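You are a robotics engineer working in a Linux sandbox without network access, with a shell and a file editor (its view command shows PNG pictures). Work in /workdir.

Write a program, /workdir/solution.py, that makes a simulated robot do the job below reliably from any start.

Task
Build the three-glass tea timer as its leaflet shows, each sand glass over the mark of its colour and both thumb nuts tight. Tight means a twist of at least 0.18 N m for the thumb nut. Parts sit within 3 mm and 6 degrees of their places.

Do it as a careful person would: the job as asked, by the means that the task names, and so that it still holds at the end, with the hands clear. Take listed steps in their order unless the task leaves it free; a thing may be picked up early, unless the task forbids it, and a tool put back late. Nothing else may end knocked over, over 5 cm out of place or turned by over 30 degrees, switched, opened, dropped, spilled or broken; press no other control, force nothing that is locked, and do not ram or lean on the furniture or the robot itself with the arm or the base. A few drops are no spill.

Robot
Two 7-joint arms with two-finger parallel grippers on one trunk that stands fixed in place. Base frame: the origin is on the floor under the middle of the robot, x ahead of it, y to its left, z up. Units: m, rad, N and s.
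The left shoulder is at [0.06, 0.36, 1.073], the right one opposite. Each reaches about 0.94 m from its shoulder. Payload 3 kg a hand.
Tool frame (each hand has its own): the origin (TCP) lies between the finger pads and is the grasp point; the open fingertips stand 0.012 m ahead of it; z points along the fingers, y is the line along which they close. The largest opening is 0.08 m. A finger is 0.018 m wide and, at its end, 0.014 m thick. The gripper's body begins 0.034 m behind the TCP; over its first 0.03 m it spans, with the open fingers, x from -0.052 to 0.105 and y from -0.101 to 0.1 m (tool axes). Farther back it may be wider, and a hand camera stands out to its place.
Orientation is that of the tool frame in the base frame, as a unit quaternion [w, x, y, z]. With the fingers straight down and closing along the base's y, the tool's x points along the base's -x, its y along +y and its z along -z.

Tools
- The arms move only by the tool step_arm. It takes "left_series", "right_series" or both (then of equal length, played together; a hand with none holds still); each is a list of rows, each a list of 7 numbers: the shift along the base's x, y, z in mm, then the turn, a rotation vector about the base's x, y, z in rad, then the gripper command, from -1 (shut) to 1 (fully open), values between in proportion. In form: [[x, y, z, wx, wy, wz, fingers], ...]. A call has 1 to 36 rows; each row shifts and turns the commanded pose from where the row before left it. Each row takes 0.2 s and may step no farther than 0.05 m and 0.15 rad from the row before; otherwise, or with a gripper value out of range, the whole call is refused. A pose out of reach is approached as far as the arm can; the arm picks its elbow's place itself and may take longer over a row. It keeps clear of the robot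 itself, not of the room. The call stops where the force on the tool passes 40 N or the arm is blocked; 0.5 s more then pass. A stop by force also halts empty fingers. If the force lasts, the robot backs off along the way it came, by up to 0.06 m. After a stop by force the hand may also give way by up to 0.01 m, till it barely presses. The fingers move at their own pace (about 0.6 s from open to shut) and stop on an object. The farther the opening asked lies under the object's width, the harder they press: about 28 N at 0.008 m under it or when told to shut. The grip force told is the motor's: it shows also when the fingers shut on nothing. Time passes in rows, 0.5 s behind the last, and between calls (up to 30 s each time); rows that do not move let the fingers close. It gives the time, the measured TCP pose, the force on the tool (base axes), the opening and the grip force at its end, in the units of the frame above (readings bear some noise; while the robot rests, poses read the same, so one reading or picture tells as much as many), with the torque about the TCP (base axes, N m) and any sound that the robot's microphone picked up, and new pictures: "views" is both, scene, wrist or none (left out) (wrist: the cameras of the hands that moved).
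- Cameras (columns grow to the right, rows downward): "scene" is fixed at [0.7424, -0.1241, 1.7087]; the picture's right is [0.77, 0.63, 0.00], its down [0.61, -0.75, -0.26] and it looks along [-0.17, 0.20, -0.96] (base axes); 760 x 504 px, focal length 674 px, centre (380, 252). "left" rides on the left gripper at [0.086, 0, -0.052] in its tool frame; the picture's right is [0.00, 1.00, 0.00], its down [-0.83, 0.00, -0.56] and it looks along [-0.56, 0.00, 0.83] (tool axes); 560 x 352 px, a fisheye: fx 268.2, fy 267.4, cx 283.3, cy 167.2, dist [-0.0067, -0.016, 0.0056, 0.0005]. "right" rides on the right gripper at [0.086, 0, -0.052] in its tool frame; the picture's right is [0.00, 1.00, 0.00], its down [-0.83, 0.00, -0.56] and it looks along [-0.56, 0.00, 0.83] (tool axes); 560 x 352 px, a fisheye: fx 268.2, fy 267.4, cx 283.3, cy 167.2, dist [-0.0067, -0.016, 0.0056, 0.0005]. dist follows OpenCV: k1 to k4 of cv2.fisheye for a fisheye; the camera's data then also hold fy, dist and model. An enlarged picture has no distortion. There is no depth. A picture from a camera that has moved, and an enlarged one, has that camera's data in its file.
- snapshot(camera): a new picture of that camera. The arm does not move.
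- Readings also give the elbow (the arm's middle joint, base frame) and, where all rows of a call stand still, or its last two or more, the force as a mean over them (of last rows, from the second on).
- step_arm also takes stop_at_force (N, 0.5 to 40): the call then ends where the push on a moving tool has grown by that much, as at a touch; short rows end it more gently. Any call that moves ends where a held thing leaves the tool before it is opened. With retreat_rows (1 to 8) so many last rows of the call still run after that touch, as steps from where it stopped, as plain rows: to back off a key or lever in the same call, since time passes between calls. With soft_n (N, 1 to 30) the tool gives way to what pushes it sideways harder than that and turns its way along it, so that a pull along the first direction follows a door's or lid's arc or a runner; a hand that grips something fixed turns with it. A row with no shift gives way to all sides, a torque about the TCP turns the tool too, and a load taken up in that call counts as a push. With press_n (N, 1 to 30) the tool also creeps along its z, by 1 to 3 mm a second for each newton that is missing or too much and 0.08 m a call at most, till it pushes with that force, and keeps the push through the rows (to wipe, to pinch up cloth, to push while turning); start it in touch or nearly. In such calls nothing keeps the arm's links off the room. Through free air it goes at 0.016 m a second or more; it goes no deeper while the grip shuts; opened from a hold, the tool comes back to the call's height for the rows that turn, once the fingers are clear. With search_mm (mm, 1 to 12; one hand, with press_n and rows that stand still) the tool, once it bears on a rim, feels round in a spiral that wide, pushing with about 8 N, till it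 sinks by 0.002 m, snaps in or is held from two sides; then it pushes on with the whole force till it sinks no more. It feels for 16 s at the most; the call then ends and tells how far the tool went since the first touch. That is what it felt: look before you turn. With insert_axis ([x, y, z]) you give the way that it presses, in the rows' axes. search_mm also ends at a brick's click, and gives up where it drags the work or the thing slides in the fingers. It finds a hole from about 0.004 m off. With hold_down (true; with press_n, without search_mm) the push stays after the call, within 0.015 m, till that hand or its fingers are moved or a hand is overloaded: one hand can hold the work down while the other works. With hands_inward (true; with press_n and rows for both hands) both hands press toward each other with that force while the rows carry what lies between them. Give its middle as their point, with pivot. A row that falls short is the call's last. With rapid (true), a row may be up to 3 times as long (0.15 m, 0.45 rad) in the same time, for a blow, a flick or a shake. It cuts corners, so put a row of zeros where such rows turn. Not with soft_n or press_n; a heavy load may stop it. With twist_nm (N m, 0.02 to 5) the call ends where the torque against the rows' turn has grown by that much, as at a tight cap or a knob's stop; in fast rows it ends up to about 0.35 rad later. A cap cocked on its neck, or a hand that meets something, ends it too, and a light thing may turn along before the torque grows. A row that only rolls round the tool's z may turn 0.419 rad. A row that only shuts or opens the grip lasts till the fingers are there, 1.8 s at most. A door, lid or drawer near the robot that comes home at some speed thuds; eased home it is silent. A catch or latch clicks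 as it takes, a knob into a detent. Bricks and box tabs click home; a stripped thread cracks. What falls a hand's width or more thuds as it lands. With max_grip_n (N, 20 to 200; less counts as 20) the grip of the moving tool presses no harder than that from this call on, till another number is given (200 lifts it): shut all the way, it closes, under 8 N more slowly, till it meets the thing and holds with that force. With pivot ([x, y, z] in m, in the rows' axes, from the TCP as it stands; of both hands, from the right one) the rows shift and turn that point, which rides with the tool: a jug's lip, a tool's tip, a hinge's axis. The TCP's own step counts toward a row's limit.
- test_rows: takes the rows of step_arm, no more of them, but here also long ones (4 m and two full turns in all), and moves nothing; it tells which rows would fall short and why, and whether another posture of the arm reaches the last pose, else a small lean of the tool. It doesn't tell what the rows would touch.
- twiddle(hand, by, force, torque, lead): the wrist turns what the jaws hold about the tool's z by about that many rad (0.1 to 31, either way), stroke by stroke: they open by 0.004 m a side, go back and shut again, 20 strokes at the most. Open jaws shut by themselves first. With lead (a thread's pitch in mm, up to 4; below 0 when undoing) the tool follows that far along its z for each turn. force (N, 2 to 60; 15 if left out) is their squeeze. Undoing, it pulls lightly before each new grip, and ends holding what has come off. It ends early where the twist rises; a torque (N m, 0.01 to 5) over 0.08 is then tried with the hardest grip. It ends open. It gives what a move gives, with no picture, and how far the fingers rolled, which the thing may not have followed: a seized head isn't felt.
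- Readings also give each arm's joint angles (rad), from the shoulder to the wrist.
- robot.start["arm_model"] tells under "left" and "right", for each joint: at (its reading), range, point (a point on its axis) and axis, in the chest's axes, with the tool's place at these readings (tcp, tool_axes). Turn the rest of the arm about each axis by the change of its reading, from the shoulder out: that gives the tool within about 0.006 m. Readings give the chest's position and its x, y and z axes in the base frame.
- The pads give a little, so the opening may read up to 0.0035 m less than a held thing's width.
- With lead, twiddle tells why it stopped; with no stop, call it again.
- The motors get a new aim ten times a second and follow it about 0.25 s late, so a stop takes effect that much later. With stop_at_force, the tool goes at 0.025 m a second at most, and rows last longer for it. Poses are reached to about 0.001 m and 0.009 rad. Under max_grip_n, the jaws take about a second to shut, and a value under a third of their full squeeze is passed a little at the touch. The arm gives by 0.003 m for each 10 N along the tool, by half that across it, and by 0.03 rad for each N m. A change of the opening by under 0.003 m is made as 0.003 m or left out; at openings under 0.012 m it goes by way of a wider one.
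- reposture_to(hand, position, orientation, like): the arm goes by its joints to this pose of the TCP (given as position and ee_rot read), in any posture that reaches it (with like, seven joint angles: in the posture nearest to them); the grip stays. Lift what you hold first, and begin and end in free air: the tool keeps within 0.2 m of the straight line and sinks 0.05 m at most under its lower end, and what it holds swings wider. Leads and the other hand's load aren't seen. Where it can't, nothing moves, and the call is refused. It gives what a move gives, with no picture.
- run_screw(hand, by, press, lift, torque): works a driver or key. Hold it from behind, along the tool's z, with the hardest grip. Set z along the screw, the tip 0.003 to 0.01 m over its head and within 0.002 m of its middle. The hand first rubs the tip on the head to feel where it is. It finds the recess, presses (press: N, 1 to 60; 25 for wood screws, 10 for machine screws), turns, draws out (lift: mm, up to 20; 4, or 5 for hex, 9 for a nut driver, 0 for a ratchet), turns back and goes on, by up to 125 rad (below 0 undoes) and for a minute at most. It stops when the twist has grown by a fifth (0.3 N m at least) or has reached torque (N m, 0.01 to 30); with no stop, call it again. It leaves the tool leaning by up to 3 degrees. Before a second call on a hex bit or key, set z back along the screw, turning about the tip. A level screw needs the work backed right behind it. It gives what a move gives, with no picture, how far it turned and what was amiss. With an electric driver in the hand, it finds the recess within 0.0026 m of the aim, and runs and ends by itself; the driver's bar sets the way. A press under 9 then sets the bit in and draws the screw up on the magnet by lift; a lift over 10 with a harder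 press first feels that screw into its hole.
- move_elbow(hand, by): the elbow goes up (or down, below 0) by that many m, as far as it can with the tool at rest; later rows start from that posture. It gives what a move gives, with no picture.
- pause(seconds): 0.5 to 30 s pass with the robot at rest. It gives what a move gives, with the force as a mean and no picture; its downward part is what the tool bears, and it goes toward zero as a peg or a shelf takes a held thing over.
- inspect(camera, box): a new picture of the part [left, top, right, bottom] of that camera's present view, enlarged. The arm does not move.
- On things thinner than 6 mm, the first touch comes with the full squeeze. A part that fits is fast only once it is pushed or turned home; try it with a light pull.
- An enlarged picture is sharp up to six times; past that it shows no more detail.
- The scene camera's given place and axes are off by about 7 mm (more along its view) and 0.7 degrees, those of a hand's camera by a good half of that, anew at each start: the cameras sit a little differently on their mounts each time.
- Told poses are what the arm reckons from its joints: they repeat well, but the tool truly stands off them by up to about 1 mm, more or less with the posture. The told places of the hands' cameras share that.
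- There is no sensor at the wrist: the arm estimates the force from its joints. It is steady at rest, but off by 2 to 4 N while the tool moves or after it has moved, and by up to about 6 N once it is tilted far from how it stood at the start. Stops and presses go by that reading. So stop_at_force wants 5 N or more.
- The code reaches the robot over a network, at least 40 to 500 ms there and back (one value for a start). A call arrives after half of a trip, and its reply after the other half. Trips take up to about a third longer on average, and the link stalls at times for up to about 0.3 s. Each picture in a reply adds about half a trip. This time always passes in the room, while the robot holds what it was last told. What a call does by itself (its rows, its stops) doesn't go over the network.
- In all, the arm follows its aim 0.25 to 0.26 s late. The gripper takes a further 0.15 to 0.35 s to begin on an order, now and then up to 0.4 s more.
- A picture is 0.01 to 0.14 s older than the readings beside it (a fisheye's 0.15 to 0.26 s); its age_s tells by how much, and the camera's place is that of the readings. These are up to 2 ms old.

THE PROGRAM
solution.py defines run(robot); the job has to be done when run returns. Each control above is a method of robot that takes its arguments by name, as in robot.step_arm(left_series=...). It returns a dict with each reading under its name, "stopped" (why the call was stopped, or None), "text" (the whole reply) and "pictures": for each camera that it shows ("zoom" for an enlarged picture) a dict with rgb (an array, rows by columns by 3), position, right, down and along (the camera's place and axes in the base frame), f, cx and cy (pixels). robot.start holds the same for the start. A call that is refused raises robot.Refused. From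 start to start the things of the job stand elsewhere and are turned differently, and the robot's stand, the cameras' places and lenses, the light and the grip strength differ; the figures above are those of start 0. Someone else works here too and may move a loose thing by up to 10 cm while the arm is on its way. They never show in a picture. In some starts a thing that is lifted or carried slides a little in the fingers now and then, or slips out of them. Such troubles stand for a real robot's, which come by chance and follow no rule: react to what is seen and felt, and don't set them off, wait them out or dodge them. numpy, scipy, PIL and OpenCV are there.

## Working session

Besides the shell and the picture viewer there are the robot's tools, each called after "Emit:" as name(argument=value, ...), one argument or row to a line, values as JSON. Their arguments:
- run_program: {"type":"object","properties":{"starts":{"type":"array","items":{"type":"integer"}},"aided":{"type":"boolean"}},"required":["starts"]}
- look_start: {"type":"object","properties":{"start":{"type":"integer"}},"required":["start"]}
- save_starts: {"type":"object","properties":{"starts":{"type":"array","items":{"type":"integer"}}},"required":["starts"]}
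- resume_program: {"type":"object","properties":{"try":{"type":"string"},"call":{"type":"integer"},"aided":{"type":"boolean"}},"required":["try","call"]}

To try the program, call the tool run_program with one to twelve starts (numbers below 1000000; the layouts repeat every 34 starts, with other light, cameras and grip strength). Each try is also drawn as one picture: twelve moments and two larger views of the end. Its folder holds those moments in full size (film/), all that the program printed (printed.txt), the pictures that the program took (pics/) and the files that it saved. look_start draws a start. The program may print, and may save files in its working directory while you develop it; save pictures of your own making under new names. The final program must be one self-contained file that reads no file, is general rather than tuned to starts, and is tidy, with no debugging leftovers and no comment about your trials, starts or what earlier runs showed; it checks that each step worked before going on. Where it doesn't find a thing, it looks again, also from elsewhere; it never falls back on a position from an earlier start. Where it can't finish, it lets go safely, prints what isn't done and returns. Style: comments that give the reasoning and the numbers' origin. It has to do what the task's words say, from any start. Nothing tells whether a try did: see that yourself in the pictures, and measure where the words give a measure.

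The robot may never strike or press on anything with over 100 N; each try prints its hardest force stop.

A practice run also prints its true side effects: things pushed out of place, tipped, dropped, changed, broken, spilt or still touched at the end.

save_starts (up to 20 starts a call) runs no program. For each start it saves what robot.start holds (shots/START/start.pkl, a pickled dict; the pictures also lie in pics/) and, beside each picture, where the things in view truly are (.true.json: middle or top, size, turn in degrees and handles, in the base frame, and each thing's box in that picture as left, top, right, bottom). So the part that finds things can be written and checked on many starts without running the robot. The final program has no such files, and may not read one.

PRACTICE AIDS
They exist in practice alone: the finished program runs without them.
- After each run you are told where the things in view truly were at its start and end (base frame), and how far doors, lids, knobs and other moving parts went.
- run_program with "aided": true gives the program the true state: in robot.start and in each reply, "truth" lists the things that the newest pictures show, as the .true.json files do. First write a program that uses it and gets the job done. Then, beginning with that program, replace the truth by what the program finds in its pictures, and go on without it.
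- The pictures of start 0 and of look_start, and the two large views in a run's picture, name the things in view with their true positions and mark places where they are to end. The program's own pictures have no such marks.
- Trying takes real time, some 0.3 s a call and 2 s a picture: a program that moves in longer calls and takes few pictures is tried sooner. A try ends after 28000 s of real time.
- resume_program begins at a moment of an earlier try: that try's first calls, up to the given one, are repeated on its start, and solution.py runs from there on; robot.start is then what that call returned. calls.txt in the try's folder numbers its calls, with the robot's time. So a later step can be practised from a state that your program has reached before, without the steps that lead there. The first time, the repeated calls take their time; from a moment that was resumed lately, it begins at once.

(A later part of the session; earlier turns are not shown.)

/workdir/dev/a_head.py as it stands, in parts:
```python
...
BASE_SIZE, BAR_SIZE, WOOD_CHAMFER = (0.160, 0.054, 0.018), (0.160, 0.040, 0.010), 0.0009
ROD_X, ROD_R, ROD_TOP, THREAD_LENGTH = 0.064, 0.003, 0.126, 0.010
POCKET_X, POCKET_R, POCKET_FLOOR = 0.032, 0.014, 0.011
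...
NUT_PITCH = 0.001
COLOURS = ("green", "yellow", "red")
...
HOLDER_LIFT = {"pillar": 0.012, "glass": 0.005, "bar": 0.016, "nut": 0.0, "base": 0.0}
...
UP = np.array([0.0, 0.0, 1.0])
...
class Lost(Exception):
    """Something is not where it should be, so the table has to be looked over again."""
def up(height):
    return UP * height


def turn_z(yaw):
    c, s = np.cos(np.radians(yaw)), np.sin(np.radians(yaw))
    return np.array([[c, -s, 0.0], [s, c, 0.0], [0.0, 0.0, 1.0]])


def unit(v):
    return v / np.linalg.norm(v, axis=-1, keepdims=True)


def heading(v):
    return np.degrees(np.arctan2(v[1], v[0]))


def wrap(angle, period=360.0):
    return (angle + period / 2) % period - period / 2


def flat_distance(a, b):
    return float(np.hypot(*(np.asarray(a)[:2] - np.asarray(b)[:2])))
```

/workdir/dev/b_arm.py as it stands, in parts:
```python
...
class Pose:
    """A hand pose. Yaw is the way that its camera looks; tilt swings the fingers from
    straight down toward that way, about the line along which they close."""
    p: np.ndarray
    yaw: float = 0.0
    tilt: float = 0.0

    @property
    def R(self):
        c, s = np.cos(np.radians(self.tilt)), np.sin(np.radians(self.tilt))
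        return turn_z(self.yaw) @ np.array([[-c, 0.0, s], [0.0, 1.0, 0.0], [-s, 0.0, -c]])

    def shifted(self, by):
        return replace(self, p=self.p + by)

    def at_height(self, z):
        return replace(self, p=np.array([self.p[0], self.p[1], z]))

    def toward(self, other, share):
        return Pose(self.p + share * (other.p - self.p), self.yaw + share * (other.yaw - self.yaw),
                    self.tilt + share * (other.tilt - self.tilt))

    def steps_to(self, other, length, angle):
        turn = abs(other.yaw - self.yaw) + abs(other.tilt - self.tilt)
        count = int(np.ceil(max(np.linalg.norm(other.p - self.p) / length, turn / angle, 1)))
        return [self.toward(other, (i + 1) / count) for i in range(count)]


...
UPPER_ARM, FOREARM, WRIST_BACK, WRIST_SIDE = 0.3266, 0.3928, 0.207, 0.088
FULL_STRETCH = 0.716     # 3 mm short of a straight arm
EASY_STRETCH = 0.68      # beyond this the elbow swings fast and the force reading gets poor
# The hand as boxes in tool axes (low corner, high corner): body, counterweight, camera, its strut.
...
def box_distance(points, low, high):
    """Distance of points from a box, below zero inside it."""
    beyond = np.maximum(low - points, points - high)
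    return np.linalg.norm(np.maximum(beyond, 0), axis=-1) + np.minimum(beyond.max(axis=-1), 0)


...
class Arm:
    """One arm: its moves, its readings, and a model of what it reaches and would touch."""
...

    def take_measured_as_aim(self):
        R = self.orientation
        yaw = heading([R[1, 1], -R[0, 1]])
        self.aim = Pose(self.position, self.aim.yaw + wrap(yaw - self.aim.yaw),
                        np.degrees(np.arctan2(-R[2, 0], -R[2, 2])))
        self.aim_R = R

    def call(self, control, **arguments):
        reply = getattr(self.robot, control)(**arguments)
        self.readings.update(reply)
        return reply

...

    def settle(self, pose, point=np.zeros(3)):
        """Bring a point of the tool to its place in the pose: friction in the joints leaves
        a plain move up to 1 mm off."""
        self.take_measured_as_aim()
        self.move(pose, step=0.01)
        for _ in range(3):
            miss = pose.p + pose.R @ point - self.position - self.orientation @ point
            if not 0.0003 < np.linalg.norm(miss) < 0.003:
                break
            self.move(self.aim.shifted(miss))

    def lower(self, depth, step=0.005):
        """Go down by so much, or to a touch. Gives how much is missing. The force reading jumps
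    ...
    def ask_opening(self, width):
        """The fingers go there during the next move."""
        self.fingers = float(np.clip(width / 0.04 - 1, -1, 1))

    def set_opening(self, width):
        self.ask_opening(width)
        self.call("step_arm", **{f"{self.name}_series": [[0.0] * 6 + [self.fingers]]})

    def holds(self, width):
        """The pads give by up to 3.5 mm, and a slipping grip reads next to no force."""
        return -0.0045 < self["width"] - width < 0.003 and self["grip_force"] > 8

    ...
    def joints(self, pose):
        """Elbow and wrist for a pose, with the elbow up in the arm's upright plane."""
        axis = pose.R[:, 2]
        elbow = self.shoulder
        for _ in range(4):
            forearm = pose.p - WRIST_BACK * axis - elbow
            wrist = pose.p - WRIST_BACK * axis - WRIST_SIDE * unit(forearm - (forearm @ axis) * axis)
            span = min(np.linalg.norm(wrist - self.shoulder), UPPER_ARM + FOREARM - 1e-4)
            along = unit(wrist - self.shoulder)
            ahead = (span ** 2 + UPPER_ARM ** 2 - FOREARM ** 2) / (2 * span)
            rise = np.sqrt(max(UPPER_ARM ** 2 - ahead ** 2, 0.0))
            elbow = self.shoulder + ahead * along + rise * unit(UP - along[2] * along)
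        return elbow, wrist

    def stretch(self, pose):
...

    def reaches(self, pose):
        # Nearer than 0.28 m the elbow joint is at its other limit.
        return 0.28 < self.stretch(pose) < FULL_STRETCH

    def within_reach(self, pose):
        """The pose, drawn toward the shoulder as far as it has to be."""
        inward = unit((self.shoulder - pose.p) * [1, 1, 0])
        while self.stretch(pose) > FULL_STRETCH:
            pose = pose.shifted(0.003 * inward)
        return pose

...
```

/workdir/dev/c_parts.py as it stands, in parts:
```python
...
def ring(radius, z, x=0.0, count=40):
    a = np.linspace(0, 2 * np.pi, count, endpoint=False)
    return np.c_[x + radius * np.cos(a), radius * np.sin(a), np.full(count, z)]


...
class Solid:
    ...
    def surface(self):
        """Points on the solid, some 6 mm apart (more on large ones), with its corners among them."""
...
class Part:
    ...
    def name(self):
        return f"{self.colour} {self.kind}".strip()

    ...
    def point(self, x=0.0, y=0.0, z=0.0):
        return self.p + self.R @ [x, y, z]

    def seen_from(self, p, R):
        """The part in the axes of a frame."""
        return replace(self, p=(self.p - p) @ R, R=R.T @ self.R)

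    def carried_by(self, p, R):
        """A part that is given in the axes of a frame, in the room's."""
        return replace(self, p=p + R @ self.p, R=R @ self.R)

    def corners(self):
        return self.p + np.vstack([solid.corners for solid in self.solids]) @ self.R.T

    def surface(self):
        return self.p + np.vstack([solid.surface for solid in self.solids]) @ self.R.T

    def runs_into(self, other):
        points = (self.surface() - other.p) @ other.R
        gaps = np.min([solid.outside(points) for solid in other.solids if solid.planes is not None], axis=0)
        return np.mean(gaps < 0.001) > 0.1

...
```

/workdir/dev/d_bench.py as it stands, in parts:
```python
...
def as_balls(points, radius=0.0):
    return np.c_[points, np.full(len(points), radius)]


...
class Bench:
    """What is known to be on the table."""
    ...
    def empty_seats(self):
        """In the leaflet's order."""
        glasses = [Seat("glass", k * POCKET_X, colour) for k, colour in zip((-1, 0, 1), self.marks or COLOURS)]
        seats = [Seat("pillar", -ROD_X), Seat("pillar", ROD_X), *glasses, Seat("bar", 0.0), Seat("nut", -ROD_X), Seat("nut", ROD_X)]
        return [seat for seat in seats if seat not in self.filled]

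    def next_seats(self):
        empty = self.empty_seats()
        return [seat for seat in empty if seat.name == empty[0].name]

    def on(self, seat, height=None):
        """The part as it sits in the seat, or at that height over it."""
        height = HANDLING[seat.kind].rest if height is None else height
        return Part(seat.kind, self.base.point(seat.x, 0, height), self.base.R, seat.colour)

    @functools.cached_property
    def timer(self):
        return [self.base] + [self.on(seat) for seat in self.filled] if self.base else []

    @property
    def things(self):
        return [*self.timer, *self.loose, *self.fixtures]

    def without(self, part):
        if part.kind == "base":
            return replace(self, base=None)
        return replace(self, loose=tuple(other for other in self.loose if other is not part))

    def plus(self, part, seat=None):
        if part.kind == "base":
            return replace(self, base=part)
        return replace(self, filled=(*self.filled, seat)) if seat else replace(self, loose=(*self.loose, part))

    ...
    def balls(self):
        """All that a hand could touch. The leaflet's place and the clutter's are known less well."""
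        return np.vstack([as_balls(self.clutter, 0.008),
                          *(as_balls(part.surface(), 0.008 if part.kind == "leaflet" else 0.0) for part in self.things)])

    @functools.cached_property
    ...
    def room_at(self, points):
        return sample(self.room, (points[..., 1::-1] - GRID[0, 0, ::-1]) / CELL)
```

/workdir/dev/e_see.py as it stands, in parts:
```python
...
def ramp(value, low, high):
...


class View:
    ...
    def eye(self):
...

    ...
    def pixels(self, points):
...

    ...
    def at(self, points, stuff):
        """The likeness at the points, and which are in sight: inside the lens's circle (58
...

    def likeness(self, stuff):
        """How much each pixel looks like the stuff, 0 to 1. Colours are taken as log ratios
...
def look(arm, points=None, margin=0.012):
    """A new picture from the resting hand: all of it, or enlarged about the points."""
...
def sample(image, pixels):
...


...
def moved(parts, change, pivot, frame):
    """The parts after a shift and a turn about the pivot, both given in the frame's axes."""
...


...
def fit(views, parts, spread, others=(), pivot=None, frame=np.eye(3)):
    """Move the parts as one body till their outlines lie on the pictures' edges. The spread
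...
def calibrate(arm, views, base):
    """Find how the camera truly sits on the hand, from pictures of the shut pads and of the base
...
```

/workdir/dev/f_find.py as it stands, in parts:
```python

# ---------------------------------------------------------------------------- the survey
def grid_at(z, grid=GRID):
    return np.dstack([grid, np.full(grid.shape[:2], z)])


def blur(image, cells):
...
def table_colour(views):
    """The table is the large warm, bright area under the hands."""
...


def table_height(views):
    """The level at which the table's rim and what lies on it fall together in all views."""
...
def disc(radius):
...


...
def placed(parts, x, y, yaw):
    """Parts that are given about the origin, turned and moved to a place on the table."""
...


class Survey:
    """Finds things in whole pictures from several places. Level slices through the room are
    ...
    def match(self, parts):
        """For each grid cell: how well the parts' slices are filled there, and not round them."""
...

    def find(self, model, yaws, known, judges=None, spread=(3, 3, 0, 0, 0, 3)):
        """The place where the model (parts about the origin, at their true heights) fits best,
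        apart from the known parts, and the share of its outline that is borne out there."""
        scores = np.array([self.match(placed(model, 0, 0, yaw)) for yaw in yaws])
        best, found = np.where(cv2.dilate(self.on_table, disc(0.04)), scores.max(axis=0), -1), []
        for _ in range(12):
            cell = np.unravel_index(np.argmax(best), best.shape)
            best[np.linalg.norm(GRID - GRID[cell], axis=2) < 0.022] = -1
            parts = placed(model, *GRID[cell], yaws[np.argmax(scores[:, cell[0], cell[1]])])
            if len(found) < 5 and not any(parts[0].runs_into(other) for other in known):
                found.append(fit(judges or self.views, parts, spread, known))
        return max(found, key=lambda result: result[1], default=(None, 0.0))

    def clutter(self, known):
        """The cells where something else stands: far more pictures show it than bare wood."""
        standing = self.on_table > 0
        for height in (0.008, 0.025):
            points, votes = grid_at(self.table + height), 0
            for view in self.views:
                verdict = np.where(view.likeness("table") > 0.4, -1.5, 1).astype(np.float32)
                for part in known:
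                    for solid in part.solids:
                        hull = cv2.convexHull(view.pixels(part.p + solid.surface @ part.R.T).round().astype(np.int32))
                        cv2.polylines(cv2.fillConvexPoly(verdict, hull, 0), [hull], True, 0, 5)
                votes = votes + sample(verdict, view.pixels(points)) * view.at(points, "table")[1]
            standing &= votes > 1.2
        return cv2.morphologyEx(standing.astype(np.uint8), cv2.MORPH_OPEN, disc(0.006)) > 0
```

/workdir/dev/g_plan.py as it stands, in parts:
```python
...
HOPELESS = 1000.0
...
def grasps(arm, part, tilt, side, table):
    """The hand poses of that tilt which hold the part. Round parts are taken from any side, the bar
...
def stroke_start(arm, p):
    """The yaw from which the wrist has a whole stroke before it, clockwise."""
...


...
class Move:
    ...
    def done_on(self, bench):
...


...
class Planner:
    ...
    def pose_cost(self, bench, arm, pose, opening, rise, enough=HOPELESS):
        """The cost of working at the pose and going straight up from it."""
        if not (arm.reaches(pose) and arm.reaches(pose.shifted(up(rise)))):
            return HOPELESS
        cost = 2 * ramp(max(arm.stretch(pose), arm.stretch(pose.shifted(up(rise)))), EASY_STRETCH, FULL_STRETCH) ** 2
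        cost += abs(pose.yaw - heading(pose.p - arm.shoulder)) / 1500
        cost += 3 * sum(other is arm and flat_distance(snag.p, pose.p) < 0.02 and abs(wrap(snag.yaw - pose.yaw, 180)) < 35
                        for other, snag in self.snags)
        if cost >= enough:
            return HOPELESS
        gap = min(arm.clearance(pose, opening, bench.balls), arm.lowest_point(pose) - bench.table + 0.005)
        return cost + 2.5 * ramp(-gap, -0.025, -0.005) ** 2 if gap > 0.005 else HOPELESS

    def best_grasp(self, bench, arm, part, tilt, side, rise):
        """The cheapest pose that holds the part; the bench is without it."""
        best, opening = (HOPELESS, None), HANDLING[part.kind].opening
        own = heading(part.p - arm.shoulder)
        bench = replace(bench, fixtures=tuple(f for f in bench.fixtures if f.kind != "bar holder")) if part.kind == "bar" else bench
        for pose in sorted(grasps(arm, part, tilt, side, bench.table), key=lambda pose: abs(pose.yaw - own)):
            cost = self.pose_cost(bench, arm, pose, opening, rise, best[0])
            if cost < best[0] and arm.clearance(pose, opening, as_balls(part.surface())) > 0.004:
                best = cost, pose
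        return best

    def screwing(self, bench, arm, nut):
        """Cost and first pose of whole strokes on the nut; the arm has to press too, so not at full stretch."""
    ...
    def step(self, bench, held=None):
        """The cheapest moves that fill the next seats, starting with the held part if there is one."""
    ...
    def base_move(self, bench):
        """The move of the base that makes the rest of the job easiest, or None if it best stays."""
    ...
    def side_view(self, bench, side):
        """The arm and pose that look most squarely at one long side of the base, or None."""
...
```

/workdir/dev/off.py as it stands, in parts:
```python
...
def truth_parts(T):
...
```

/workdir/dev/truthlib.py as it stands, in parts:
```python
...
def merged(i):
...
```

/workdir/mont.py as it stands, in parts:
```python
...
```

```bash
cd /workdir && python3 - <<'EOF'
def sub(f,a,b,n=1):
    s=open(f).read(); assert a in s,(f,a); open(f,'w').write(s.replace(a,b,n))
sub('dev/b_arm.py','''    def settle(self, pose, point''','''    def fly(self, goal):
        """Straight up to the goal's height, then across: for goals high above everything."""
        start = self.aim.at_height(max(goal.p[2], self.aim.p[2]))
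        self.move(*(self.within_reach(pose) for pose in (start, *start.steps_to(goal, 0.04, 7.5))), step=0.045)

    def settle(self, pose, point''')
sub('dev/b_arm.py','''    def take_measured_as_aim(self):''','''    @property
    def held(self):
        return self.load.carried_by(self.position, self.orientation)

    def pose_for(self, target, yaw):
        """The pose, at about that yaw, in which the load stands upright at the target."""
        axis = self.load.R[:, 2]
        pose = Pose(np.zeros(3), yaw, np.degrees(np.arctan2(-axis[0], -axis[2])))
        if target.kind in ("bar", "base"):
            pose = replace(pose, yaw=yaw + wrap(target.yaw - heading(pose.R @ self.load.R[:, 0]), 180))
        return pose.shifted(target.p - pose.R @ self.load.p)

    def take_measured_as_aim(self):''')
s=open('dev/f_find.py').read()
a=s.index('    def find(self, model'); 
s=s[:a]+'''    def find(self, model, yaws, known, judges=None, spread=(3, 3, 0, 0, 0, 3)):
        """The place where the model (parts about the origin, at their true heights) fits best,
        apart from the known parts, and the share of its outline that is borne out there."""
        scores = np.array([self.match(placed(model, 0, 0, yaw)) for yaw in yaws])
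        best, found = np.where(cv2.dilate(self.on_table, disc(0.04)), scores.max(axis=0), -1), []
        for other in known:
            if other.kind == model[0].kind == "leaflet":
                best[np.linalg.norm(GRID - other.p[:2], axis=2) < 0.25] = -1
        for _ in range(12):
            cell = np.unravel_index(np.argmax(best), best.shape)
            best[np.linalg.norm(GRID - GRID[cell], axis=2) < 0.022] = -1
            parts = placed(model, *GRID[cell], yaws[np.argmax(scores[:, cell[0], cell[1]])])
            if len(found) < 5 and not any(parts[0].runs_into(other) for other in known):
                found.append(fit(judges or self.views, parts, spread, known))
        return max(found, key=lambda result: result[1], default=(None, 0.0))

    def find_base(self, bench, **options):
        """The base with what is on it, or None. Its two ends look alike: it is taken to have turned least."""
        model = [part.seen_from(bench.base.p - up(self.table), bench.base.R) for part in bench.timer]
        timer, share = self.find(model, bench.base.yaw + np.arange(-90, 90, 6), (), **options)
        return timer[0] if share > FOUND else None

    def find_loose(self, seat, known):
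        """A part for the seat, on its holder or on the table, or None."""
        best, most = None, FOUND
        for lift in sorted({HOLDER_LIFT[seat.kind], 0.0}, reverse=True):
            if most < SURELY_FOUND:
                model = [Part(seat.kind, up(self.table + lift), colour=seat.colour)]
                parts, share = self.find(model, np.arange(0, 180, 6) if seat.kind == "bar" else (0,), known)
                if share > most:
                    best, most = parts[0], share
        return best

    def clutter(self, known):
        """Points over the cells where something else stands: far more pictures show it than bare wood."""
        standing = self.on_table > 0
        for height in (0.008, 0.025):
            points, votes = grid_at(self.table + height), 0
            for view in self.views:
                verdict = np.where(view.likeness("table") > 0.4, -1.5, 1).astype(np.float32)
                for part in known:
                    for solid in part.solids:
                        hull = cv2.convexHull(view.pixels(part.p + solid.surface @ part.R.T).round().astype(np.int32))
                        cv2.polylines(cv2.fillConvexPoly(verdict, hull, 0), [hull], True, 0, 5)
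                votes = votes + sample(verdict, view.pixels(points)) * view.at(points, "table")[1]
            standing &= votes > 1.2
        standing = cv2.morphologyEx(standing.astype(np.uint8), cv2.MORPH_OPEN, disc(0.006))[::4, ::4] > 0
        return np.vstack([grid_at(self.table + height, GRID[::4, ::4])[standing] for height in np.linspace(0.02, CLUTTER_HEIGHT, 5)])

    def inventory(self, bench):
        """The bench with everything but the timer found anew."""
        leaflets, loose = [], []
        while len(leaflets) < 2:
            parts, share = self.find([Part("leaflet", up(self.table))], np.arange(0, 360, 5), [*bench.timer, *leaflets], spread=(15, 15, 0, 0, 0, 3))
            if share < 0.28:        # wood and paper meet only along its foot, so less of it shows than of a part
                break
            leaflets += parts
        for seat in sorted(bench.empty_seats(), key=lambda seat: ("bar", "glass", "pillar", "nut").index(seat.kind)):      # plainest first
            loose += filter(None, [self.find_loose(seat, [*bench.timer, *leaflets, *loose])])
        holders = {part.kind: part for part in (*bench.fixtures, *holders_under(loose, self.table)) if part.kind != "leaflet"}
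        bench = replace(bench, on_table=self.on_table, loose=tuple(loose), fixtures=(*leaflets, *holders.values()))
        return replace(bench, clutter=self.clutter(bench.things))


def holders_under(parts, table):
    """The holders hardly show against the table, but a full set of parts tells where theirs is."""
    for kind, count in (("pillar", 2), ("glass", 3), ("bar", 1)):
        group = [part for part in parts if part.kind == kind and part.p[2] > table + HOLDER_LIFT[kind] / 2]
        if len(group) == count:
            middle = np.mean([part.p for part in group], axis=0)
            outermost = max(group, key=lambda part: flat_distance(part.p, middle))
            yield Part(f"{kind} holder", np.r_[middle[:2], table], turn_z(outermost.yaw if count == 1 else heading(outermost.p - middle)))


def marks_seen(view, base, side):
    """The colours of the marks on that long side of the base, in the order of the pockets, or nothing."""
    patch = np.array([(x, side * BASE_SIZE[1] / 2, BASE_SIZE[2] / 2 + z) for x in np.linspace(-0.008, 0.008, 5) for z in (-0.002, 0, 0.002)])
    points = base.p + (patch + np.outer((-1, 0, 1), [POCKET_X, 0, 0])[:, None]) @ base.R.T
    shown = {colour: np.prod(view.at(points, colour), axis=0).mean(axis=1) for colour in COLOURS}
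    best, second = sorted(itertools.permutations(COLOURS), key=lambda order: -sum(shown[c][k] for k, c in enumerate(order)))[:2]
    return best if sum(shown[best[k]][k] - shown[second[k]][k] for k in range(3)) > 0.5 else ()
'''
s=s.replace('''the survey
''','''the survey
# Shares of a part's outline that whole pictures bear out: 0.4 and more for the part, 0.3 at most for anything else.
FOUND, SURELY_FOUND = 0.32, 0.45
CLUTTER_HEIGHT = 0.125      # other things count as being as tall as the syrup bottles
''',1)
open('dev/f_find.py','w').write(s)
EOF
cat > dev/h_job.py <<'EOF'


# ---------------------------------------------------------------------------- the job
# Where the survey is taken from: x, tilt, and y for each hand. It is moved a little each time it is repeated.
STATIONS = [(0.42, -15, {"left": 0.28, "right": -0.08}), (0.57, -10, {"left": 0.14, "right": -0.24}),
            (0.70, 0, {"left": 0.26, "right": -0.08})]
STATION_SHIFTS = [(0, 0, 0, 0), (0.04, -0.05, 0.01, 25), (-0.04, 0.04, 0.03, -25), (0.02, 0.08, 0.05, 0)]     # x, y, z, yaw
SURVEY_Z, PARK = 1.1, (0.33, 0.38, 1.2)
SEEN = 0.45     # share of an outline in a close picture: 0.6 and more where the part is there
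# Where to try a part that has missed its seat: mm along and across the camera's view, which is less sure along it.
PROBES = [(0, 0), (0, 0), (1.5, 0), (-1.5, 0), (0, 1.5), (0, -1.5), (3, 0), (-3, 0)]
# The rod stands 8 mm proud of the bar, and the mouth of the nut takes up 2 of them.
NUT_TRAVEL = 0.006
# A hand that is sent on past a touch presses with about this much.
STIFFNESS = 1850.0      # N/m
TIGHT = 0.22            # N m: the 0.18 asked for, and twice the noise of the mean reading


class Job:
    def __init__(self, robot):
        self.arms = [Arm(robot, "left"), Arm(robot, "right")]
        self.planner = Planner(self.arms)
        self.bench = None
        self.calibrated = set()
        self.surveys = 0
        self.site_checked = False
        self.turned = {}        # for each nut's seat: how far the nut has been screwed on,
        self.twists = {}        # and in the end how tight it is

    # ------------------------------------------------------------------------ getting about
    def use(self, arm):
        """One arm works at a time; the other waits beside the trunk."""
        for other in self.arms:
            waiting = Pose(np.array(PARK) * [1, np.sign(other.shoulder[1]), 1])
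            if other is not arm and np.linalg.norm(other.aim.p - waiting.p) > 0.01:
                other.fly(waiting)
        self.planner.active = arm

    def travel(self, arm, goal):
        self.use(arm)
        stop = arm.move(*self.planner.way(self.bench, arm, goal), step=0.03)
        self.check_hold(arm)
        if stop or np.linalg.norm(arm.position - goal.p) > 0.006:
            arm.take_measured_as_aim()
            self.planner.snags.append((arm, goal))
            raise Lost(f"the {arm.name} hand did not get where it should ({stop or 'out of reach'})")

    def check_hold(self, arm):
        if arm.load and not arm.holds(HANDLING[arm.load.kind].width):
            name, arm.load = arm.load.name, None
            raise Lost(f"the {name} is not in the fingers")

    # ------------------------------------------------------------------------ looking
    def take_stock(self):
        """Find everything anew, and calibrate the cameras if that is still to do."""
        *shift, yaw = STATION_SHIFTS[self.surveys % len(STATION_SHIFTS)]
        self.surveys += 1
        views = []
        for arm in sorted(self.arms, key=lambda arm: arm is not self.planner.active):
            self.use(arm)
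            for x, tilt, y in STATIONS:
                arm.fly(Pose(np.add((x, y[arm.name], SURVEY_Z), shift), yaw, tilt))
                arm.ask_opening(0.0)        # shut fingers hide least
                views.append(look(arm))
            if arm.table_colour is None:
                arm.table_colour = table_colour(views[-len(STATIONS):])
        if len(self.calibrated) < len(self.arms):
            self.calibrate_cameras(views, yaw)
        survey = Survey(views, self.bench.table)
        base = survey.find_base(self.bench)
        if base is None:
            raise Lost("the base is not to be seen")
        self.bench = survey.inventory(self.bench.plus(base))
        self.site_checked = False

    def calibrate_cameras(self, views, yaw):
        survey = Survey(views, table_height(views))
        self.bench = Bench(survey.table, survey.on_table, Part("base", up(survey.table)))
        # As yet the two cameras disagree by up to 1 cm, so one of them judges.
        base = survey.find_base(self.bench, judges=views[-len(STATIONS):], spread=(6, 6, 6, 0, 0, 3))
        if base is None:
            raise Lost("the base is not to be seen")
        heights = []
        for arm in sorted(self.arms, key=lambda arm: arm is not self.planner.active):
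            self.use(arm)
            outward = (base.p - arm.shoulder) * [1, 1, 0]
            spot = base.p - unit(outward) * max(np.linalg.norm(outward) - 0.73, 0)
            own, way = heading(outward), np.sign(np.mean(arm.yaw_range))
            arm.fly(Pose(spot + up(0.35), own))
            close = [look(arm, Part("pads", arm.position, arm.orientation).corners())]
            for height, swing in ((0.29, -80), (0.2, 0), (0.2, 80), (0.2, 160)):        # the rods are 0.126 tall
                arm.move(Pose(spot + up(height), own + way * swing + yaw / 2))
                close.append(look(arm, base.corners(), 0.02))
            base, share = calibrate(arm, close, base)
            if share < 0.62:        # a true fit gets 0.7 and more, a false one 0.55 at most
                raise Lost(f"the {arm.name} camera could not be calibrated")
            heights.append(base.p[2])
        self.calibrated = set(self.arms)
        self.bench = replace(self.bench, table=np.mean(heights), base=base)

    def around(self, arm, parts):
        """What may hide the parts."""
        return [thing for thing in self.bench.things if thing not in parts] + ([arm.held] if arm.load else [])

    def see_timer(self, arm, view):
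        """Measure the timer anew. Gives whether it was there."""
        timer, share = fit([view], self.bench.timer, (2.5, 2.5, 0.5, 0, 0, 1.5), self.around(arm, self.bench.timer))
        if share > SEEN:
            self.bench = self.bench.plus(timer[0])
        return share > SEEN

    def see_load(self, arm, view):
        """Measure how the part sits in the fingers: as it was grasped, unless it has plainly slid."""
        frame = turn_z(arm.aim.yaw)
        firm, slid = (fit([view], [arm.held], spread, pivot=arm.position, frame=frame)
                      for spread in ((0.7, 0.3, 1.5, 0.5, 0.7, 0.5), (3, 0.5, 7, 1, 7, 1)))
        [part], share = slid if slid[1] > firm[1] + 0.1 else firm
        if share > SEEN:
            arm.load = part.seen_from(arm.position, arm.orientation)

    def follow_timer(self, arm):
        """Look for the timer round where it was, with whatever the hand holds."""
        views, was = [], self.bench.base.p
        for dx, dy in ((-0.1, 0.08), (0.0, 0.0), (-0.1, -0.08)):
            self.travel(arm, arm.within_reach(replace(arm.aim, p=was + [dx, dy, 0.33])))
            views.append(look(arm))
        base = Survey(views, self.bench.table).find_base(self.bench)
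        if base is None:
            raise Lost("the base is not where it was")
        self.bench = self.bench.plus(base)

    def read_marks(self):
        sights = {side: self.planner.side_view(self.bench, side) for side in (-1, 1)}
        for side in sorted(filter(sights.get, sights), key=lambda side: sights[side][0] is not self.planner.active):
            arm, pose = sights[side]
            self.travel(arm, pose)
            view = look(arm, self.bench.base.corners())
            marks = marks_seen(view, self.bench.base, side) if self.see_timer(arm, view) else ()
            if marks:
                self.bench = replace(self.bench, marks=marks)
                return
            self.planner.snags.append((arm, pose))
        raise Lost("the colour marks could not be read")

    # ------------------------------------------------------------------------ moving parts
    def pick(self, move):
        arm, part, how = move.arm, move.part, HANDLING[move.part.kind]
        self.use(arm)
        arm.ask_opening(how.opening)
        self.travel(arm, move.pick.shifted(up(how.look)))
        view = look(arm, part.corners(), 0.02)
        parts = self.bench.timer if part.kind == "base" else [part]
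        [found, *_], share = fit([view], parts, (4, 4, 0.5, 0, 0, 3 * (part.kind in ("bar", "base"))), self.around(arm, parts))
        if share < SEEN:
            raise Lost(f"the {part.name} is not where it was")
        grasp = min(grasps(arm, found, move.pick.tilt, move.side, self.bench.table), key=lambda pose: abs(pose.yaw - move.pick.yaw))
        arm.move(grasp.shifted(up(how.look)))
        if arm.lower(how.look) > 0.002:
            self.planner.snags.append((arm, grasp))
            arm.move(grasp.shifted(up(how.look)), step=0.01)
            raise Lost(f"the fingers met something on their way down to the {part.name}")
        arm.settle(grasp)
        arm.set_opening(0.0)
        if not arm.holds(how.width):
            self.planner.snags.append((arm, grasp))
            self.let_go(arm, how)
            raise Lost(f"the {part.name} was not caught")
        arm.load = found.seen_from(grasp.p, grasp.R)
        self.bench = self.bench.without(part)
        arm.move(arm.aim.shifted(up(how.look)), step=0.008)
        self.check_hold(arm)

    def let_go(self, arm, how):
        arm.load = None
        arm.set_opening(how.opening)
        arm.move(arm.aim.shifted(up(how.look)), step=0.01)

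    def put_down(self, move):
        arm, target = move.arm, move.target
        self.travel(arm, arm.pose_for(target, move.place.yaw).shifted(up(0.02)))
        arm.lower(0.024)
        self.check_hold(arm)
        self.bench = self.bench.plus(replace(target, R=turn_z(arm.held.yaw)))
        self.let_go(arm, HANDLING[target.kind])

    def line_up(self, move):
        """Measure the timer and the held part from over its seat. Gives whether the timer was there."""
        arm = move.arm
        hover = arm.pose_for(self.bench.on(move.seat, HOVER), move.place.yaw)
        if move.seat.kind == "bar":     # it would hide the timer, so it is held off to one side
            sides = [hover.shifted(up(0.03) + turn_z(hover.yaw) @ [0, y, 0]) for y in (-0.1, 0.1, -0.07, 0.07)]
            hover = min(sides, key=lambda pose: self.planner.pose_cost(self.bench, arm, pose, BAR_SIZE[1], 0.0).__round__())
        self.travel(arm, hover)
        view = look(arm, np.vstack([self.bench.base.corners(), arm.held.corners()]))
        self.see_load(arm, view)
        return self.see_timer(arm, view)

    def fit_in(self, move):
        arm, seat, how = move.arm, move.seat, HANDLING[move.seat.kind]
        for probe in PROBES:
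            if not self.line_up(move):
                return self.follow_timer(arm)
            offset = turn_z(move.place.yaw) @ [*probe, 0] / 1000
            hover, ready = (arm.pose_for(self.bench.on(seat, height), move.place.yaw).shifted(offset) for height in (HOVER, how.entry + 0.004))
            arm.move(hover.at_height(arm.aim.p[2]), hover, step=0.02)
            seated = arm.lower(hover.p[2] - ready.p[2]) < 0.001
            if seated:
                arm.settle(ready, arm.load.p)
                seated = self.start_nut(arm, seat) if seat.kind == "nut" else self.push_home(arm, how)
            self.check_hold(arm)
            if seated:
                self.bench = self.bench.plus(arm.held, seat)
                return self.leave_seated(arm, seat)
            arm.move(arm.aim.at_height(hover.p[2]), step=0.01)
        self.planner.snags.append((arm, move.place))

    def push_home(self, arm, how):
        """From 4 mm over the entry, slowly through it, then 2 mm past the seat. Gives whether it got there."""
        return arm.lower(0.009, step=0.002) < 0.002 and arm.lower(how.entry - how.rest - 0.003) < 0.0045

    def leave_seated(self, arm, seat):
        if seat.kind == "nut":
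            arm.load, self.turned[seat] = None, STROKE
            return
        self.let_go(arm, HANDLING[seat.kind])
        view = look(arm, self.bench.base.corners())
        self.see_timer(arm, view)
        part = self.bench.timer[-1]
        [found], share = fit([view], [part], (1, 1, 3, 1, 1, 1), self.around(arm, [part]))
        if share < SEEN or np.linalg.norm(found.p - part.p) > 0.003:
            self.bench = replace(self.bench, filled=self.bench.filled[:-1])
            raise Lost(f"the {seat.name} is not in its seat")

    # ------------------------------------------------------------------------ the nuts
    def start_nut(self, arm, seat):
        """Set the nut on its rod, give it one stroke and try it with a light pull. Gives whether it has caught."""
        arm.lower(0.011, step=0.002)
        arm.move(arm.aim.shifted(up(-0.001)))
        nut, start = arm.load.carried_by(arm.aim.p, arm.aim.R), arm.aim.yaw
        stroke = [arm.pose_for(nut, start - angle).shifted(up(-NUT_PITCH * angle / 360)) for angle in np.linspace(0, STROKE, 37)[1:]]
        arm.move(*stroke, turn=8)
        arm.move(stroke[-1].shifted(up(0.007)), step=0.002)
        rod = self.bench.base.point(seat.x, 0, ROD_TOP)
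        view = look(arm, self.bench.base.corners())
        [base, *_], share = fit([view], self.bench.timer, (1, 1, 4, 1, 1.5, 2), self.around(arm, self.bench.timer), rod, self.bench.base.R)
        caught = share > SEEN and base.point(seat.x, 0, ROD_TOP)[2] - rod[2] > 0.002
        if caught:
            arm.move(stroke[-1].shifted(up(0.001)), step=0.002)
        return caught

    def nut_pose(self, arm, seat):
        """The grasp on the nut, as high as it still stands, with a whole stroke before it."""
        nut = self.bench.on(seat, BAR_TOP + max(NUT_TRAVEL - NUT_PITCH * self.turned[seat] / 360, 0))
        return replace(grasps(arm, nut, 0, 0, self.bench.table)[0], yaw=stroke_start(arm, nut.p))

    def regrip(self, arm, seat):
        grasp = self.nut_pose(arm, seat)
        arm.set_opening(0.036)
        arm.move(grasp, turn=20)
        arm.settle(grasp)
        arm.set_opening(0.0)
        if not arm.holds(HANDLING["nut"].width):
            self.let_go(arm, HANDLING["nut"])
            raise Lost("the nut was not caught")

    def turned_along(self, arm, seat, most):
        """Measure the timer while its nut is held. Gives how far it has turned with it."""
        timer = [part for part in self.bench.timer if part.kind != "nut"]
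        rod, view = self.bench.base.point(seat.x, 0, BAR_TOP), look(arm)
        best, found = SEEN, None
        for angle in np.arange(0, most + 10, 10):
            guess = moved(timer, np.r_[0, 0, 0, 0, 0, -np.radians(angle)], rod, np.eye(3))
            [base, *_], share = fit([view], guess, (1.5, 1.5, 0.3, 0, 0, 4), pivot=rod)
            if share > best:
                best, found = share, base
            if best > 0.65:
                break
        if found is None:
            self.let_go(arm, HANDLING["nut"])
            raise Lost("the timer is not where it was")
        along = wrap(self.bench.base.yaw - found.yaw)
        self.bench = self.bench.plus(found)
        return along

    def free_swing(self, seat):
        """How far the timer could turn along with the nut without touching anything."""
        others, rod = self.bench.without(self.bench.base), self.bench.base.point(seat.x)
        for angle in range(20, 50, 5):
            [base] = moved([self.bench.base], np.r_[0, 0, 0, 0, 0, -np.radians(angle)], rod, np.eye(3))
            if others.room_at(base.surface()).min() < 0.008:
                break
        return angle - 5

    def roll(self, arm, angle, turn=20):
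        arm.move(replace(arm.aim.shifted(up(-NUT_PITCH * angle / 360)), yaw=arm.aim.yaw - angle), turn=turn)

    def roll_back(self, arm, seat, angle):
        """Unpressed, the timer follows a snug nut back to where it stood."""
        if angle > 3:
            self.roll(arm, -angle, turn=5)
            [base] = moved([self.bench.base], np.r_[0, 0, 0, 0, 0, np.radians(angle)], self.bench.base.point(seat.x), np.eye(3))
            self.bench = self.bench.plus(base)
            self.turned_along(arm, seat, angle)

    def run_down(self, arm, seat):
        """Screw the nut on till it is snug. Its twist is too small to feel, but under a press of 7 N
        the timer then turns along, at about 0.12 N m. So the strokes shorten toward the end."""
        whole, swing = 360 * NUT_TRAVEL / NUT_PITCH, self.free_swing(seat)
        while self.turned[seat] < whole + 720:
            stroke = np.clip((whole - self.turned[seat]) / 3, swing, STROKE)
            if arm.aim.yaw - stroke < self.nut_pose(arm, seat).yaw - STROKE - 1 or arm.fingers > -1:
                self.regrip(arm, seat)
            arm.move(arm.aim.shifted(up(-7 / STIFFNESS)))
            self.roll(arm, stroke)
            arm.move(arm.aim.shifted(up(7 / STIFFNESS)))
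            along = self.turned_along(arm, seat, stroke)
            self.turned[seat] += stroke - along
            if along > 6:
                return self.roll_back(arm, seat, along)

    def mean_twist(self, arm):
        """One reading is off by about 0.085 N m, the mean of 24 by 0.017."""
        return np.mean([arm.call("pause", seconds=0.5)[f"{arm.name}_moment"][2] for _ in range(24)])

    def pull_tight(self, arm, seat):
        """Only its friction on the table holds the timer, with 0.0135 N m for each N of press. A press
        of more than 0.83 of the squeeze would slide the fingers down the nut. Gives the twist reached."""
        self.regrip(arm, seat)
        depth = min(0.83 * arm["grip_force"], 25) / STIFFNESS
        arm.move(arm.aim.shifted(up(-depth)), step=0.003)
        before = self.mean_twist(arm)
        self.roll(arm, 25, turn=3)
        twist = abs(self.mean_twist(arm) - before)
        arm.move(arm.aim.shifted(up(depth)), step=0.004)
        self.roll_back(arm, seat, self.turned_along(arm, seat, 25))
        return twist

    def tighten(self, seat):
        arm = self.planner.active
        if flat_distance(arm.position, self.bench.on(seat).p) > 0.005:      # it was called away
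            rest = replace(self.bench, filled=tuple(other for other in self.bench.filled if other != seat))
            arm = min(self.arms, key=lambda arm: self.planner.screwing(rest, arm, self.bench.on(seat))[0])
            self.use(arm)
            arm.ask_opening(HANDLING["nut"].opening)
            self.travel(arm, self.nut_pose(arm, seat).shifted(up(0.03)))
            self.turned_along(arm, seat, 0)
            arm.move(self.nut_pose(arm, seat).shifted(up(0.03)))
            arm.lower(0.03)
        self.run_down(arm, seat)
        for _ in range(4):
            twist = self.pull_tight(arm, seat)
            if twist > TIGHT:
                break
        self.twists[seat] = twist
        self.let_go(arm, HANDLING["nut"])

    # ------------------------------------------------------------------------ all of it
    def left_to_do(self):
        if self.bench is None:
            return ["anything"]
        return ([f"fit the {seat.name}" for seat in self.bench.empty_seats()]
                + ["tighten a nut" for seat in self.turned if seat not in self.twists])

    def next_step(self):
        slack = [seat for seat in self.turned if seat not in self.twists]
        holder = next((arm for arm in self.arms if arm.load), None)
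        if slack:
            return self.tighten(slack[0])
        move = None
        if not holder and not self.site_checked:
            self.site_checked, move = True, self.planner.base_move(self.bench)
        if not move and not self.bench.marks and self.bench.next_seats()[0].kind == "glass":
            return self.read_marks()
        move = move or self.planner.step(self.bench, holder and holder.held)[0]
        if move.arm is None:
            raise Lost(f"no {self.bench.next_seats()[0].name} is to be seen within reach")
        if not holder:
            self.pick(move)
        return self.fit_in(move) if move.seat else self.put_down(move)

    def work(self):
        lost = True
        for _ in range(40):     # it takes a dozen steps when nothing goes amiss
            try:
                if lost:
                    self.take_stock()
                lost = False
                self.next_step()
            except Lost as trouble:
                print(f"Looking again: {trouble}.")
                lost = True
            if not self.left_to_do() or self.surveys > 8:
                break


def run(robot):
    job = Job(robot)
    job.work()
    job.use(None)
    print("Not done:", job.left_to_do(), job.twists)
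EOF
cat > tmp/p2.py <<'EOF'
exec(open('/workdir/dev/off.py').read())
sys.path.insert(0,'/workdir/dev'); from truthlib import merged
import time
class R0:
    def __init__(s,i): s.start=pickle.load(open(f'/workdir/shots/{i}/start.pkl','rb'))
def true_bench(i):
    T=merged(i); P=truth_parts(T); base=[p for p in P if p.kind=='base'][0]; loose=[p for p in P if p is not base]
    fx=list(holders_under(loose,0.73)); cl=[]
    on=np.zeros(GRID.shape[:2],np.uint8)
    for t in T:
        if t['name']=='leaflet':
            R=turn_z(t['yaw']); fx.append(Part('leaflet',np.array([*t['centre'][:2],0.73])-R[:,1]*0.193/2,R))
        if 'bottle' in t['name']: cl+=[ring(0.02,z)[::4]+[*t['centre'][:2],0] for z in np.linspace(.75,.855,5)]
    xs=[p.p[0] for p in P]; ys=[p.p[1] for p in P]
    if i in (12,26,28): on[(GRID[...,0]>0.52)&(GRID[...,0]<0.88)]=1
    else: on[(GRID[...,0]>min(xs)-0.03)&(GRID[...,1]>min(ys)-0.03)&(GRID[...,1]<0.4)]=1
    return Bench(0.73,on,base,loose=tuple(loose),fixtures=tuple(fx),clutter=np.vstack(cl) if cl else np.zeros((0,3)))
def fm(m): return 'X' if m.arm is None else f"{m.arm.name[0]}{m.part.kind[:2]}{'' if m.seat else '>'}"+(f"/{m.place.tilt:.0f}" if m.place.tilt else '')+f":{m.cost:.1f}"
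if __name__=='__main__':
  for i in map(int,sys.argv[1:]) if len(sys.argv)>1 else range(34):
    r=R0(i); arms=[Arm(r,'left'),Arm(r,'right')]; pl=Planner(arms); pl.active=arms[0]; b=true_bench(i); t=time.time()
    if len(b.loose)<8: print(i,'missing',[p.name for p in b.loose])
    m=pl.base_move(b); t1=time.time()-t; o=f'{i:2d} {t1:.0f}s '
    if m: o+=fm(m)+f'({m.target.p[0]:.2f},{m.target.p[1]:.2f},{m.target.yaw:.0f}) '; b=m.done_on(b)
    while b.empty_seats():
        m=pl.step(b)[0]; o+=fm(m)+' '
        if m.arm is None: break
        b=m.done_on(b); pl.active=m.arm
    print(o,[bool(pl.side_view(b,s)) for s in (-1,1)],flush=True)
EOF
time python3 tmp/p2.py
```

```text
 0 47s lpi/20:1.6 lpi/20:1.6 lgl/-12:0.8 lgl:1.1 lgl:1.3 lba:0.4 lnu:1.0 lnu:0.1  [True, True]
 1 123s lba>:0.1(0.67,0.16,0) lpi:1.6 lpi/20:1.6 lgl/-12:0.8 lgl:1.2 lgl:1.3 lba:0.4 lnu:0.1 lnu:0.2  [True, True]
 2 119s lba>:0.1(0.60,-0.06,0) lpi:1.6 lpi/20:1.6 lgl/-12:0.8 lgl:1.2 lgl:1.3 lba:0.4 lnu:0.1 lnu:0.2  [True, True]
 3 70s lba>:0.1(0.52,0.14,0) lpi:1.6 lpi/20:1.6 lgl/-12:0.8 lgl:1.2 lgl:1.3 lba:0.4 lnu:0.1 lnu:0.1  [True, True]
 4 30s lpi/-35:1.8 rpi/-42:2.2 rgl/-12:0.9 rgl:1.2 rgl:1.3 rba:0.5 rnu:0.4 rnu:0.1  [True, True]
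 5 108s lpi:1.6 lpi/-28:1.6 rgl/-12:1.0 rgl:1.2 rgl:1.3 rba:2.6 lnu>/-12:2.9 rnu:0.9 rnu:0.1  [True, True]
Still running in the background as job /tmp/bash_jobs.1000/e865cb00e836 (pid 3460).
```

```bash
cd /workdir && kill -- -$(cat /tmp/bash_jobs.1000/e865cb00e836/pid); python3 - <<'EOF'
def sub(f,a,b,n=1):
    s=open(f).read(); assert a in s,(f,a); open(f,'w').write(s.replace(a,b,n))
sub('dev/d_bench.py','''        """All that a hand could touch. The leaflet's place and the clutter's are known less well."""
        return np.vstack([as_balls(self.clutter, 0.008),
                          *(as_balls(part.surface(), 0.008 if part.kind == "leaflet" else 0.0) for part in self.things)])
''','''        """All that a hand could touch, grown by how far off the survey may have it."""
        return np.vstack([as_balls(self.clutter, 0.012), *(as_balls(part.surface()) for part in self.timer),
                          *(as_balls(part.surface(), 0.012 if part.kind == "leaflet" else 0.003) for part in (*self.loose, *self.fixtures))])
''')
sub('dev/g_plan.py','''        if not (arm.reaches(pose) and arm.reaches(pose.shifted(up(rise)))):
            return HOPELESS
        cost = 2 * ramp(max(arm.stretch(pose), arm.stretch(pose.shifted(up(rise)))), EASY_STRETCH, FULL_STRETCH) ** 2
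        cost += abs(pose.yaw - heading(pose.p - arm.shoulder)) / 1500
''','''        stretch = arm.stretch(pose)
        if not LEAST_STRETCH < stretch < FULL_STRETCH:
            return HOPELESS
        stretch = max(stretch, arm.stretch(pose.shifted(up(rise))))
        cost = 2 * ramp(stretch, EASY_STRETCH, FULL_STRETCH) ** 2 if stretch < FULL_STRETCH else HOPELESS
        cost += abs(pose.yaw - heading(pose.p - arm.shoulder)) / 1500
''')
sub('dev/g_plan.py','''cost + 2.5 * ramp(-gap, -0.025, -0.005) ** 2 if gap > 0.005 else HOPELESS''','''cost + 2.5 * ramp(-gap, -0.015, -0.003) ** 2 if gap > 0.003 else HOPELESS''')
sub('dev/g_plan.py','''            cost = self.pose_cost(bench, arm, pose, opening, rise, best[0])
''','''            if abs(pose.yaw - own) / 1500 >= best[0]:
                break
            cost = self.pose_cost(bench, arm, pose, opening, rise, best[0])
''')
sub('dev/b_arm.py','''    def reaches(self, pose):
        # Nearer than 0.28 m the elbow joint is at its other limit.
        return 0.28 < self.stretch(pose) < FULL_STRETCH

''','')
sub('dev/b_arm.py','''EASY_STRETCH =''','''LEAST_STRETCH = 0.28     # the elbow joint's other limit
EASY_STRETCH =''')
sub('dev/b_arm.py','''    @property
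    def R(self):''','''    @functools.cached_property
    def R(self):''')
sub('dev/b_arm.py','''        axis = pose.R[:, 2]
        elbow = self.shoulder
        for _ in range(4):
            forearm = pose.p - WRIST_BACK * axis - elbow
            wrist = pose.p - WRIST_BACK * axis - WRIST_SIDE * unit(forearm - (forearm @ axis) * axis)
            span = min(np.linalg.norm(wrist - self.shoulder), UPPER_ARM + FOREARM - 1e-4)
            along = unit(wrist - self.shoulder)
            ahead = (span ** 2 + UPPER_ARM ** 2 - FOREARM ** 2) / (2 * span)
            rise = np.sqrt(max(UPPER_ARM ** 2 - ahead ** 2, 0.0))
            elbow = self.shoulder + ahead * along + rise * unit(UP - along[2] * along)
        return elbow, wrist
''','''        axis = pose.R[:, 2]
        flange, elbow = pose.p - WRIST_BACK * axis - self.shoulder, np.zeros(3)
        for _ in range(3):
            side = flange - elbow - ((flange - elbow) @ axis) * axis
            wrist = flange - WRIST_SIDE / (side @ side) ** 0.5 * side
            span = (wrist @ wrist) ** 0.5
            ahead = min((span ** 2 + UPPER_ARM ** 2 - FOREARM ** 2) / (2 * span), UPPER_ARM)
            rise = UP - wrist[2] * wrist / span ** 2
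            elbow = ahead / span * wrist + ((UPPER_ARM ** 2 - ahead ** 2) / (rise @ rise)) ** 0.5 * rise
        return self.shoulder + elbow, self.shoulder + wrist
''')
sub('dev/b_arm.py','''    beyond = np.maximum(low - points, points - high)
    return np.linalg.norm(np.maximum(beyond, 0), axis=-1) + np.minimum(beyond.max(axis=-1), 0)
''','''    beyond = np.maximum(np.maximum(low - points, points - high), 0)
    return np.sqrt(np.einsum("...i,...i", beyond, beyond))
''')
sub('dev/b_arm.py','"""Distance of points from a box, below zero inside it."""\n    ','')
EOF
timeout 250 python3 -m cProfile -s cumtime tmp/p2.py 0 1 5 | head -45
```

```text
 0 1s lpi:0.7 lpi/20:0.8 lgl:0.3 lgl:0.2 lgl:0.3 lba:0.1 lnu:0.7 lnu:0.1  [True, True]
 1 2s lba>:0.1(0.61,0.13,90) lpi:0.7 lpi/-20:0.9 lgl:0.3 lgl:0.3 lgl:0.3 lba:0.1 lnu:0.2 lnu:0.1  [True, True]
 5 20s lpi:0.7 lpi/-20:0.8 lgl:0.3 lgl:0.3 lgl:0.3 lba/-12:3.0 lnu>/12:2.2 rnu:0.9 rnu:0.1  [True, True]
         9172358 function calls (9154470 primitive calls) in 27.485 seconds

   Ordered by: cumulative time

   ncalls  tottime  percall  cumtime  percall filename:lineno(function)
    396/1    0.007    0.000   27.577   27.577 {built-in method builtins.exec}
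        1    0.001    0.001   27.577   27.577 p2.py:1(<module>)
  246/112    0.005    0.000   26.813    0.239 g_plan:136(step)
      348    0.010    0.000   26.790    0.077 g_plan:126(route)
      589    0.039    0.000   26.590    0.045 g_plan:89(carry)
     3973    0.134    0.000   25.696    0.006 g_plan:67(best_grasp)
    60164    0.266    0.000   24.405    0.000 g_plan:52(pose_cost)
        3    0.001    0.000   23.683    7.894 g_plan:156(base_move)
       15    0.001    0.000   23.563    1.571 g_plan:147(job_cost)
    34034    4.213    0.000   18.307    0.001 b_arm:218(clearance)
   102102    4.713    0.000    6.569    0.000 b_arm:53(box_distance)
   127879    4.626    0.000    5.829    0.000 b_arm:195(joints)
    93845    0.174    0.000    5.104    0.000 b_arm:208(stretch)
    68068    2.990    0.000    4.995    0.000 b_arm:58(segment_distance)
   168930    0.611    0.000    2.145    0.000 _linalg.py:2623(norm)
96558/95227    0.081    0.000    1.951    0.000 functools.py:1009(__get__)
   102102    0.039    0.000    1.799    0.000 einsumfunc.py:1057(einsum)
   102102    1.760    0.000    1.760    0.000 {built-in method numpy._core._multiarray_umath.c_einsum}
   240938    1.698    0.000    1.698    0.000 {method 'reduce' of 'numpy.ufunc' objects}
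       56    0.003    0.000    1.141    0.020 __init__.py:1(<module>)
    53777    0.769    0.000    1.034    0.000 _index_tricks_impl.py:344(__getitem__)
    93977    0.536    0.000    1.026    0.000 b_arm:11(R)
      215    0.002    0.000    0.834    0.004 g_plan:80(screwing)
     1250    0.012    0.000    0.802    0.001 d_bench:89(balls)
52064/50234    0.011    0.000    0.776    0.000 {built-in method builtins.max}
     2013    0.002    0.000    0.764    0.000 g_plan:86(<genexpr>)
     4188    0.238    0.000    0.732    0.000 g_plan:11(grasps)
   168289    0.540    0.000    0.697    0.000 a_head:53(turn_z)
   120137    0.111    0.000    0.643    0.000 fromnumeric.py:2241(clip)
    18390    0.168    0.000    0.592    0.000 c_parts:138(surface)
   120289    0.092    0.000    0.534    0.000 fromnumeric.py:51(_wrapfunc)
    471/8    0.002    0.000    0.429    0.054 <frozen importlib._bootstrap>:1349(_find_and_load)
    470/8    0.002    0.000    0.429    0.054 <frozen importlib._bootstrap>:1304(_find_and_load_unlocked)
    450/9    0.001    0.000    0.428    0.048 <frozen importlib._bootstrap>:911(_load_unlocked)
    365/9    0.001    0.000    0.428    0.048 <frozen importlib._bootstrap_external>:1017(exec_module)
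  1108/19    0.005    0.000    0.426    0.022 <frozen importlib._bootstrap>:480(_call_with_frames_removed)
     8304    0.006    0.000    0.417    0.000 d_bench:93(<genexpr>)
```

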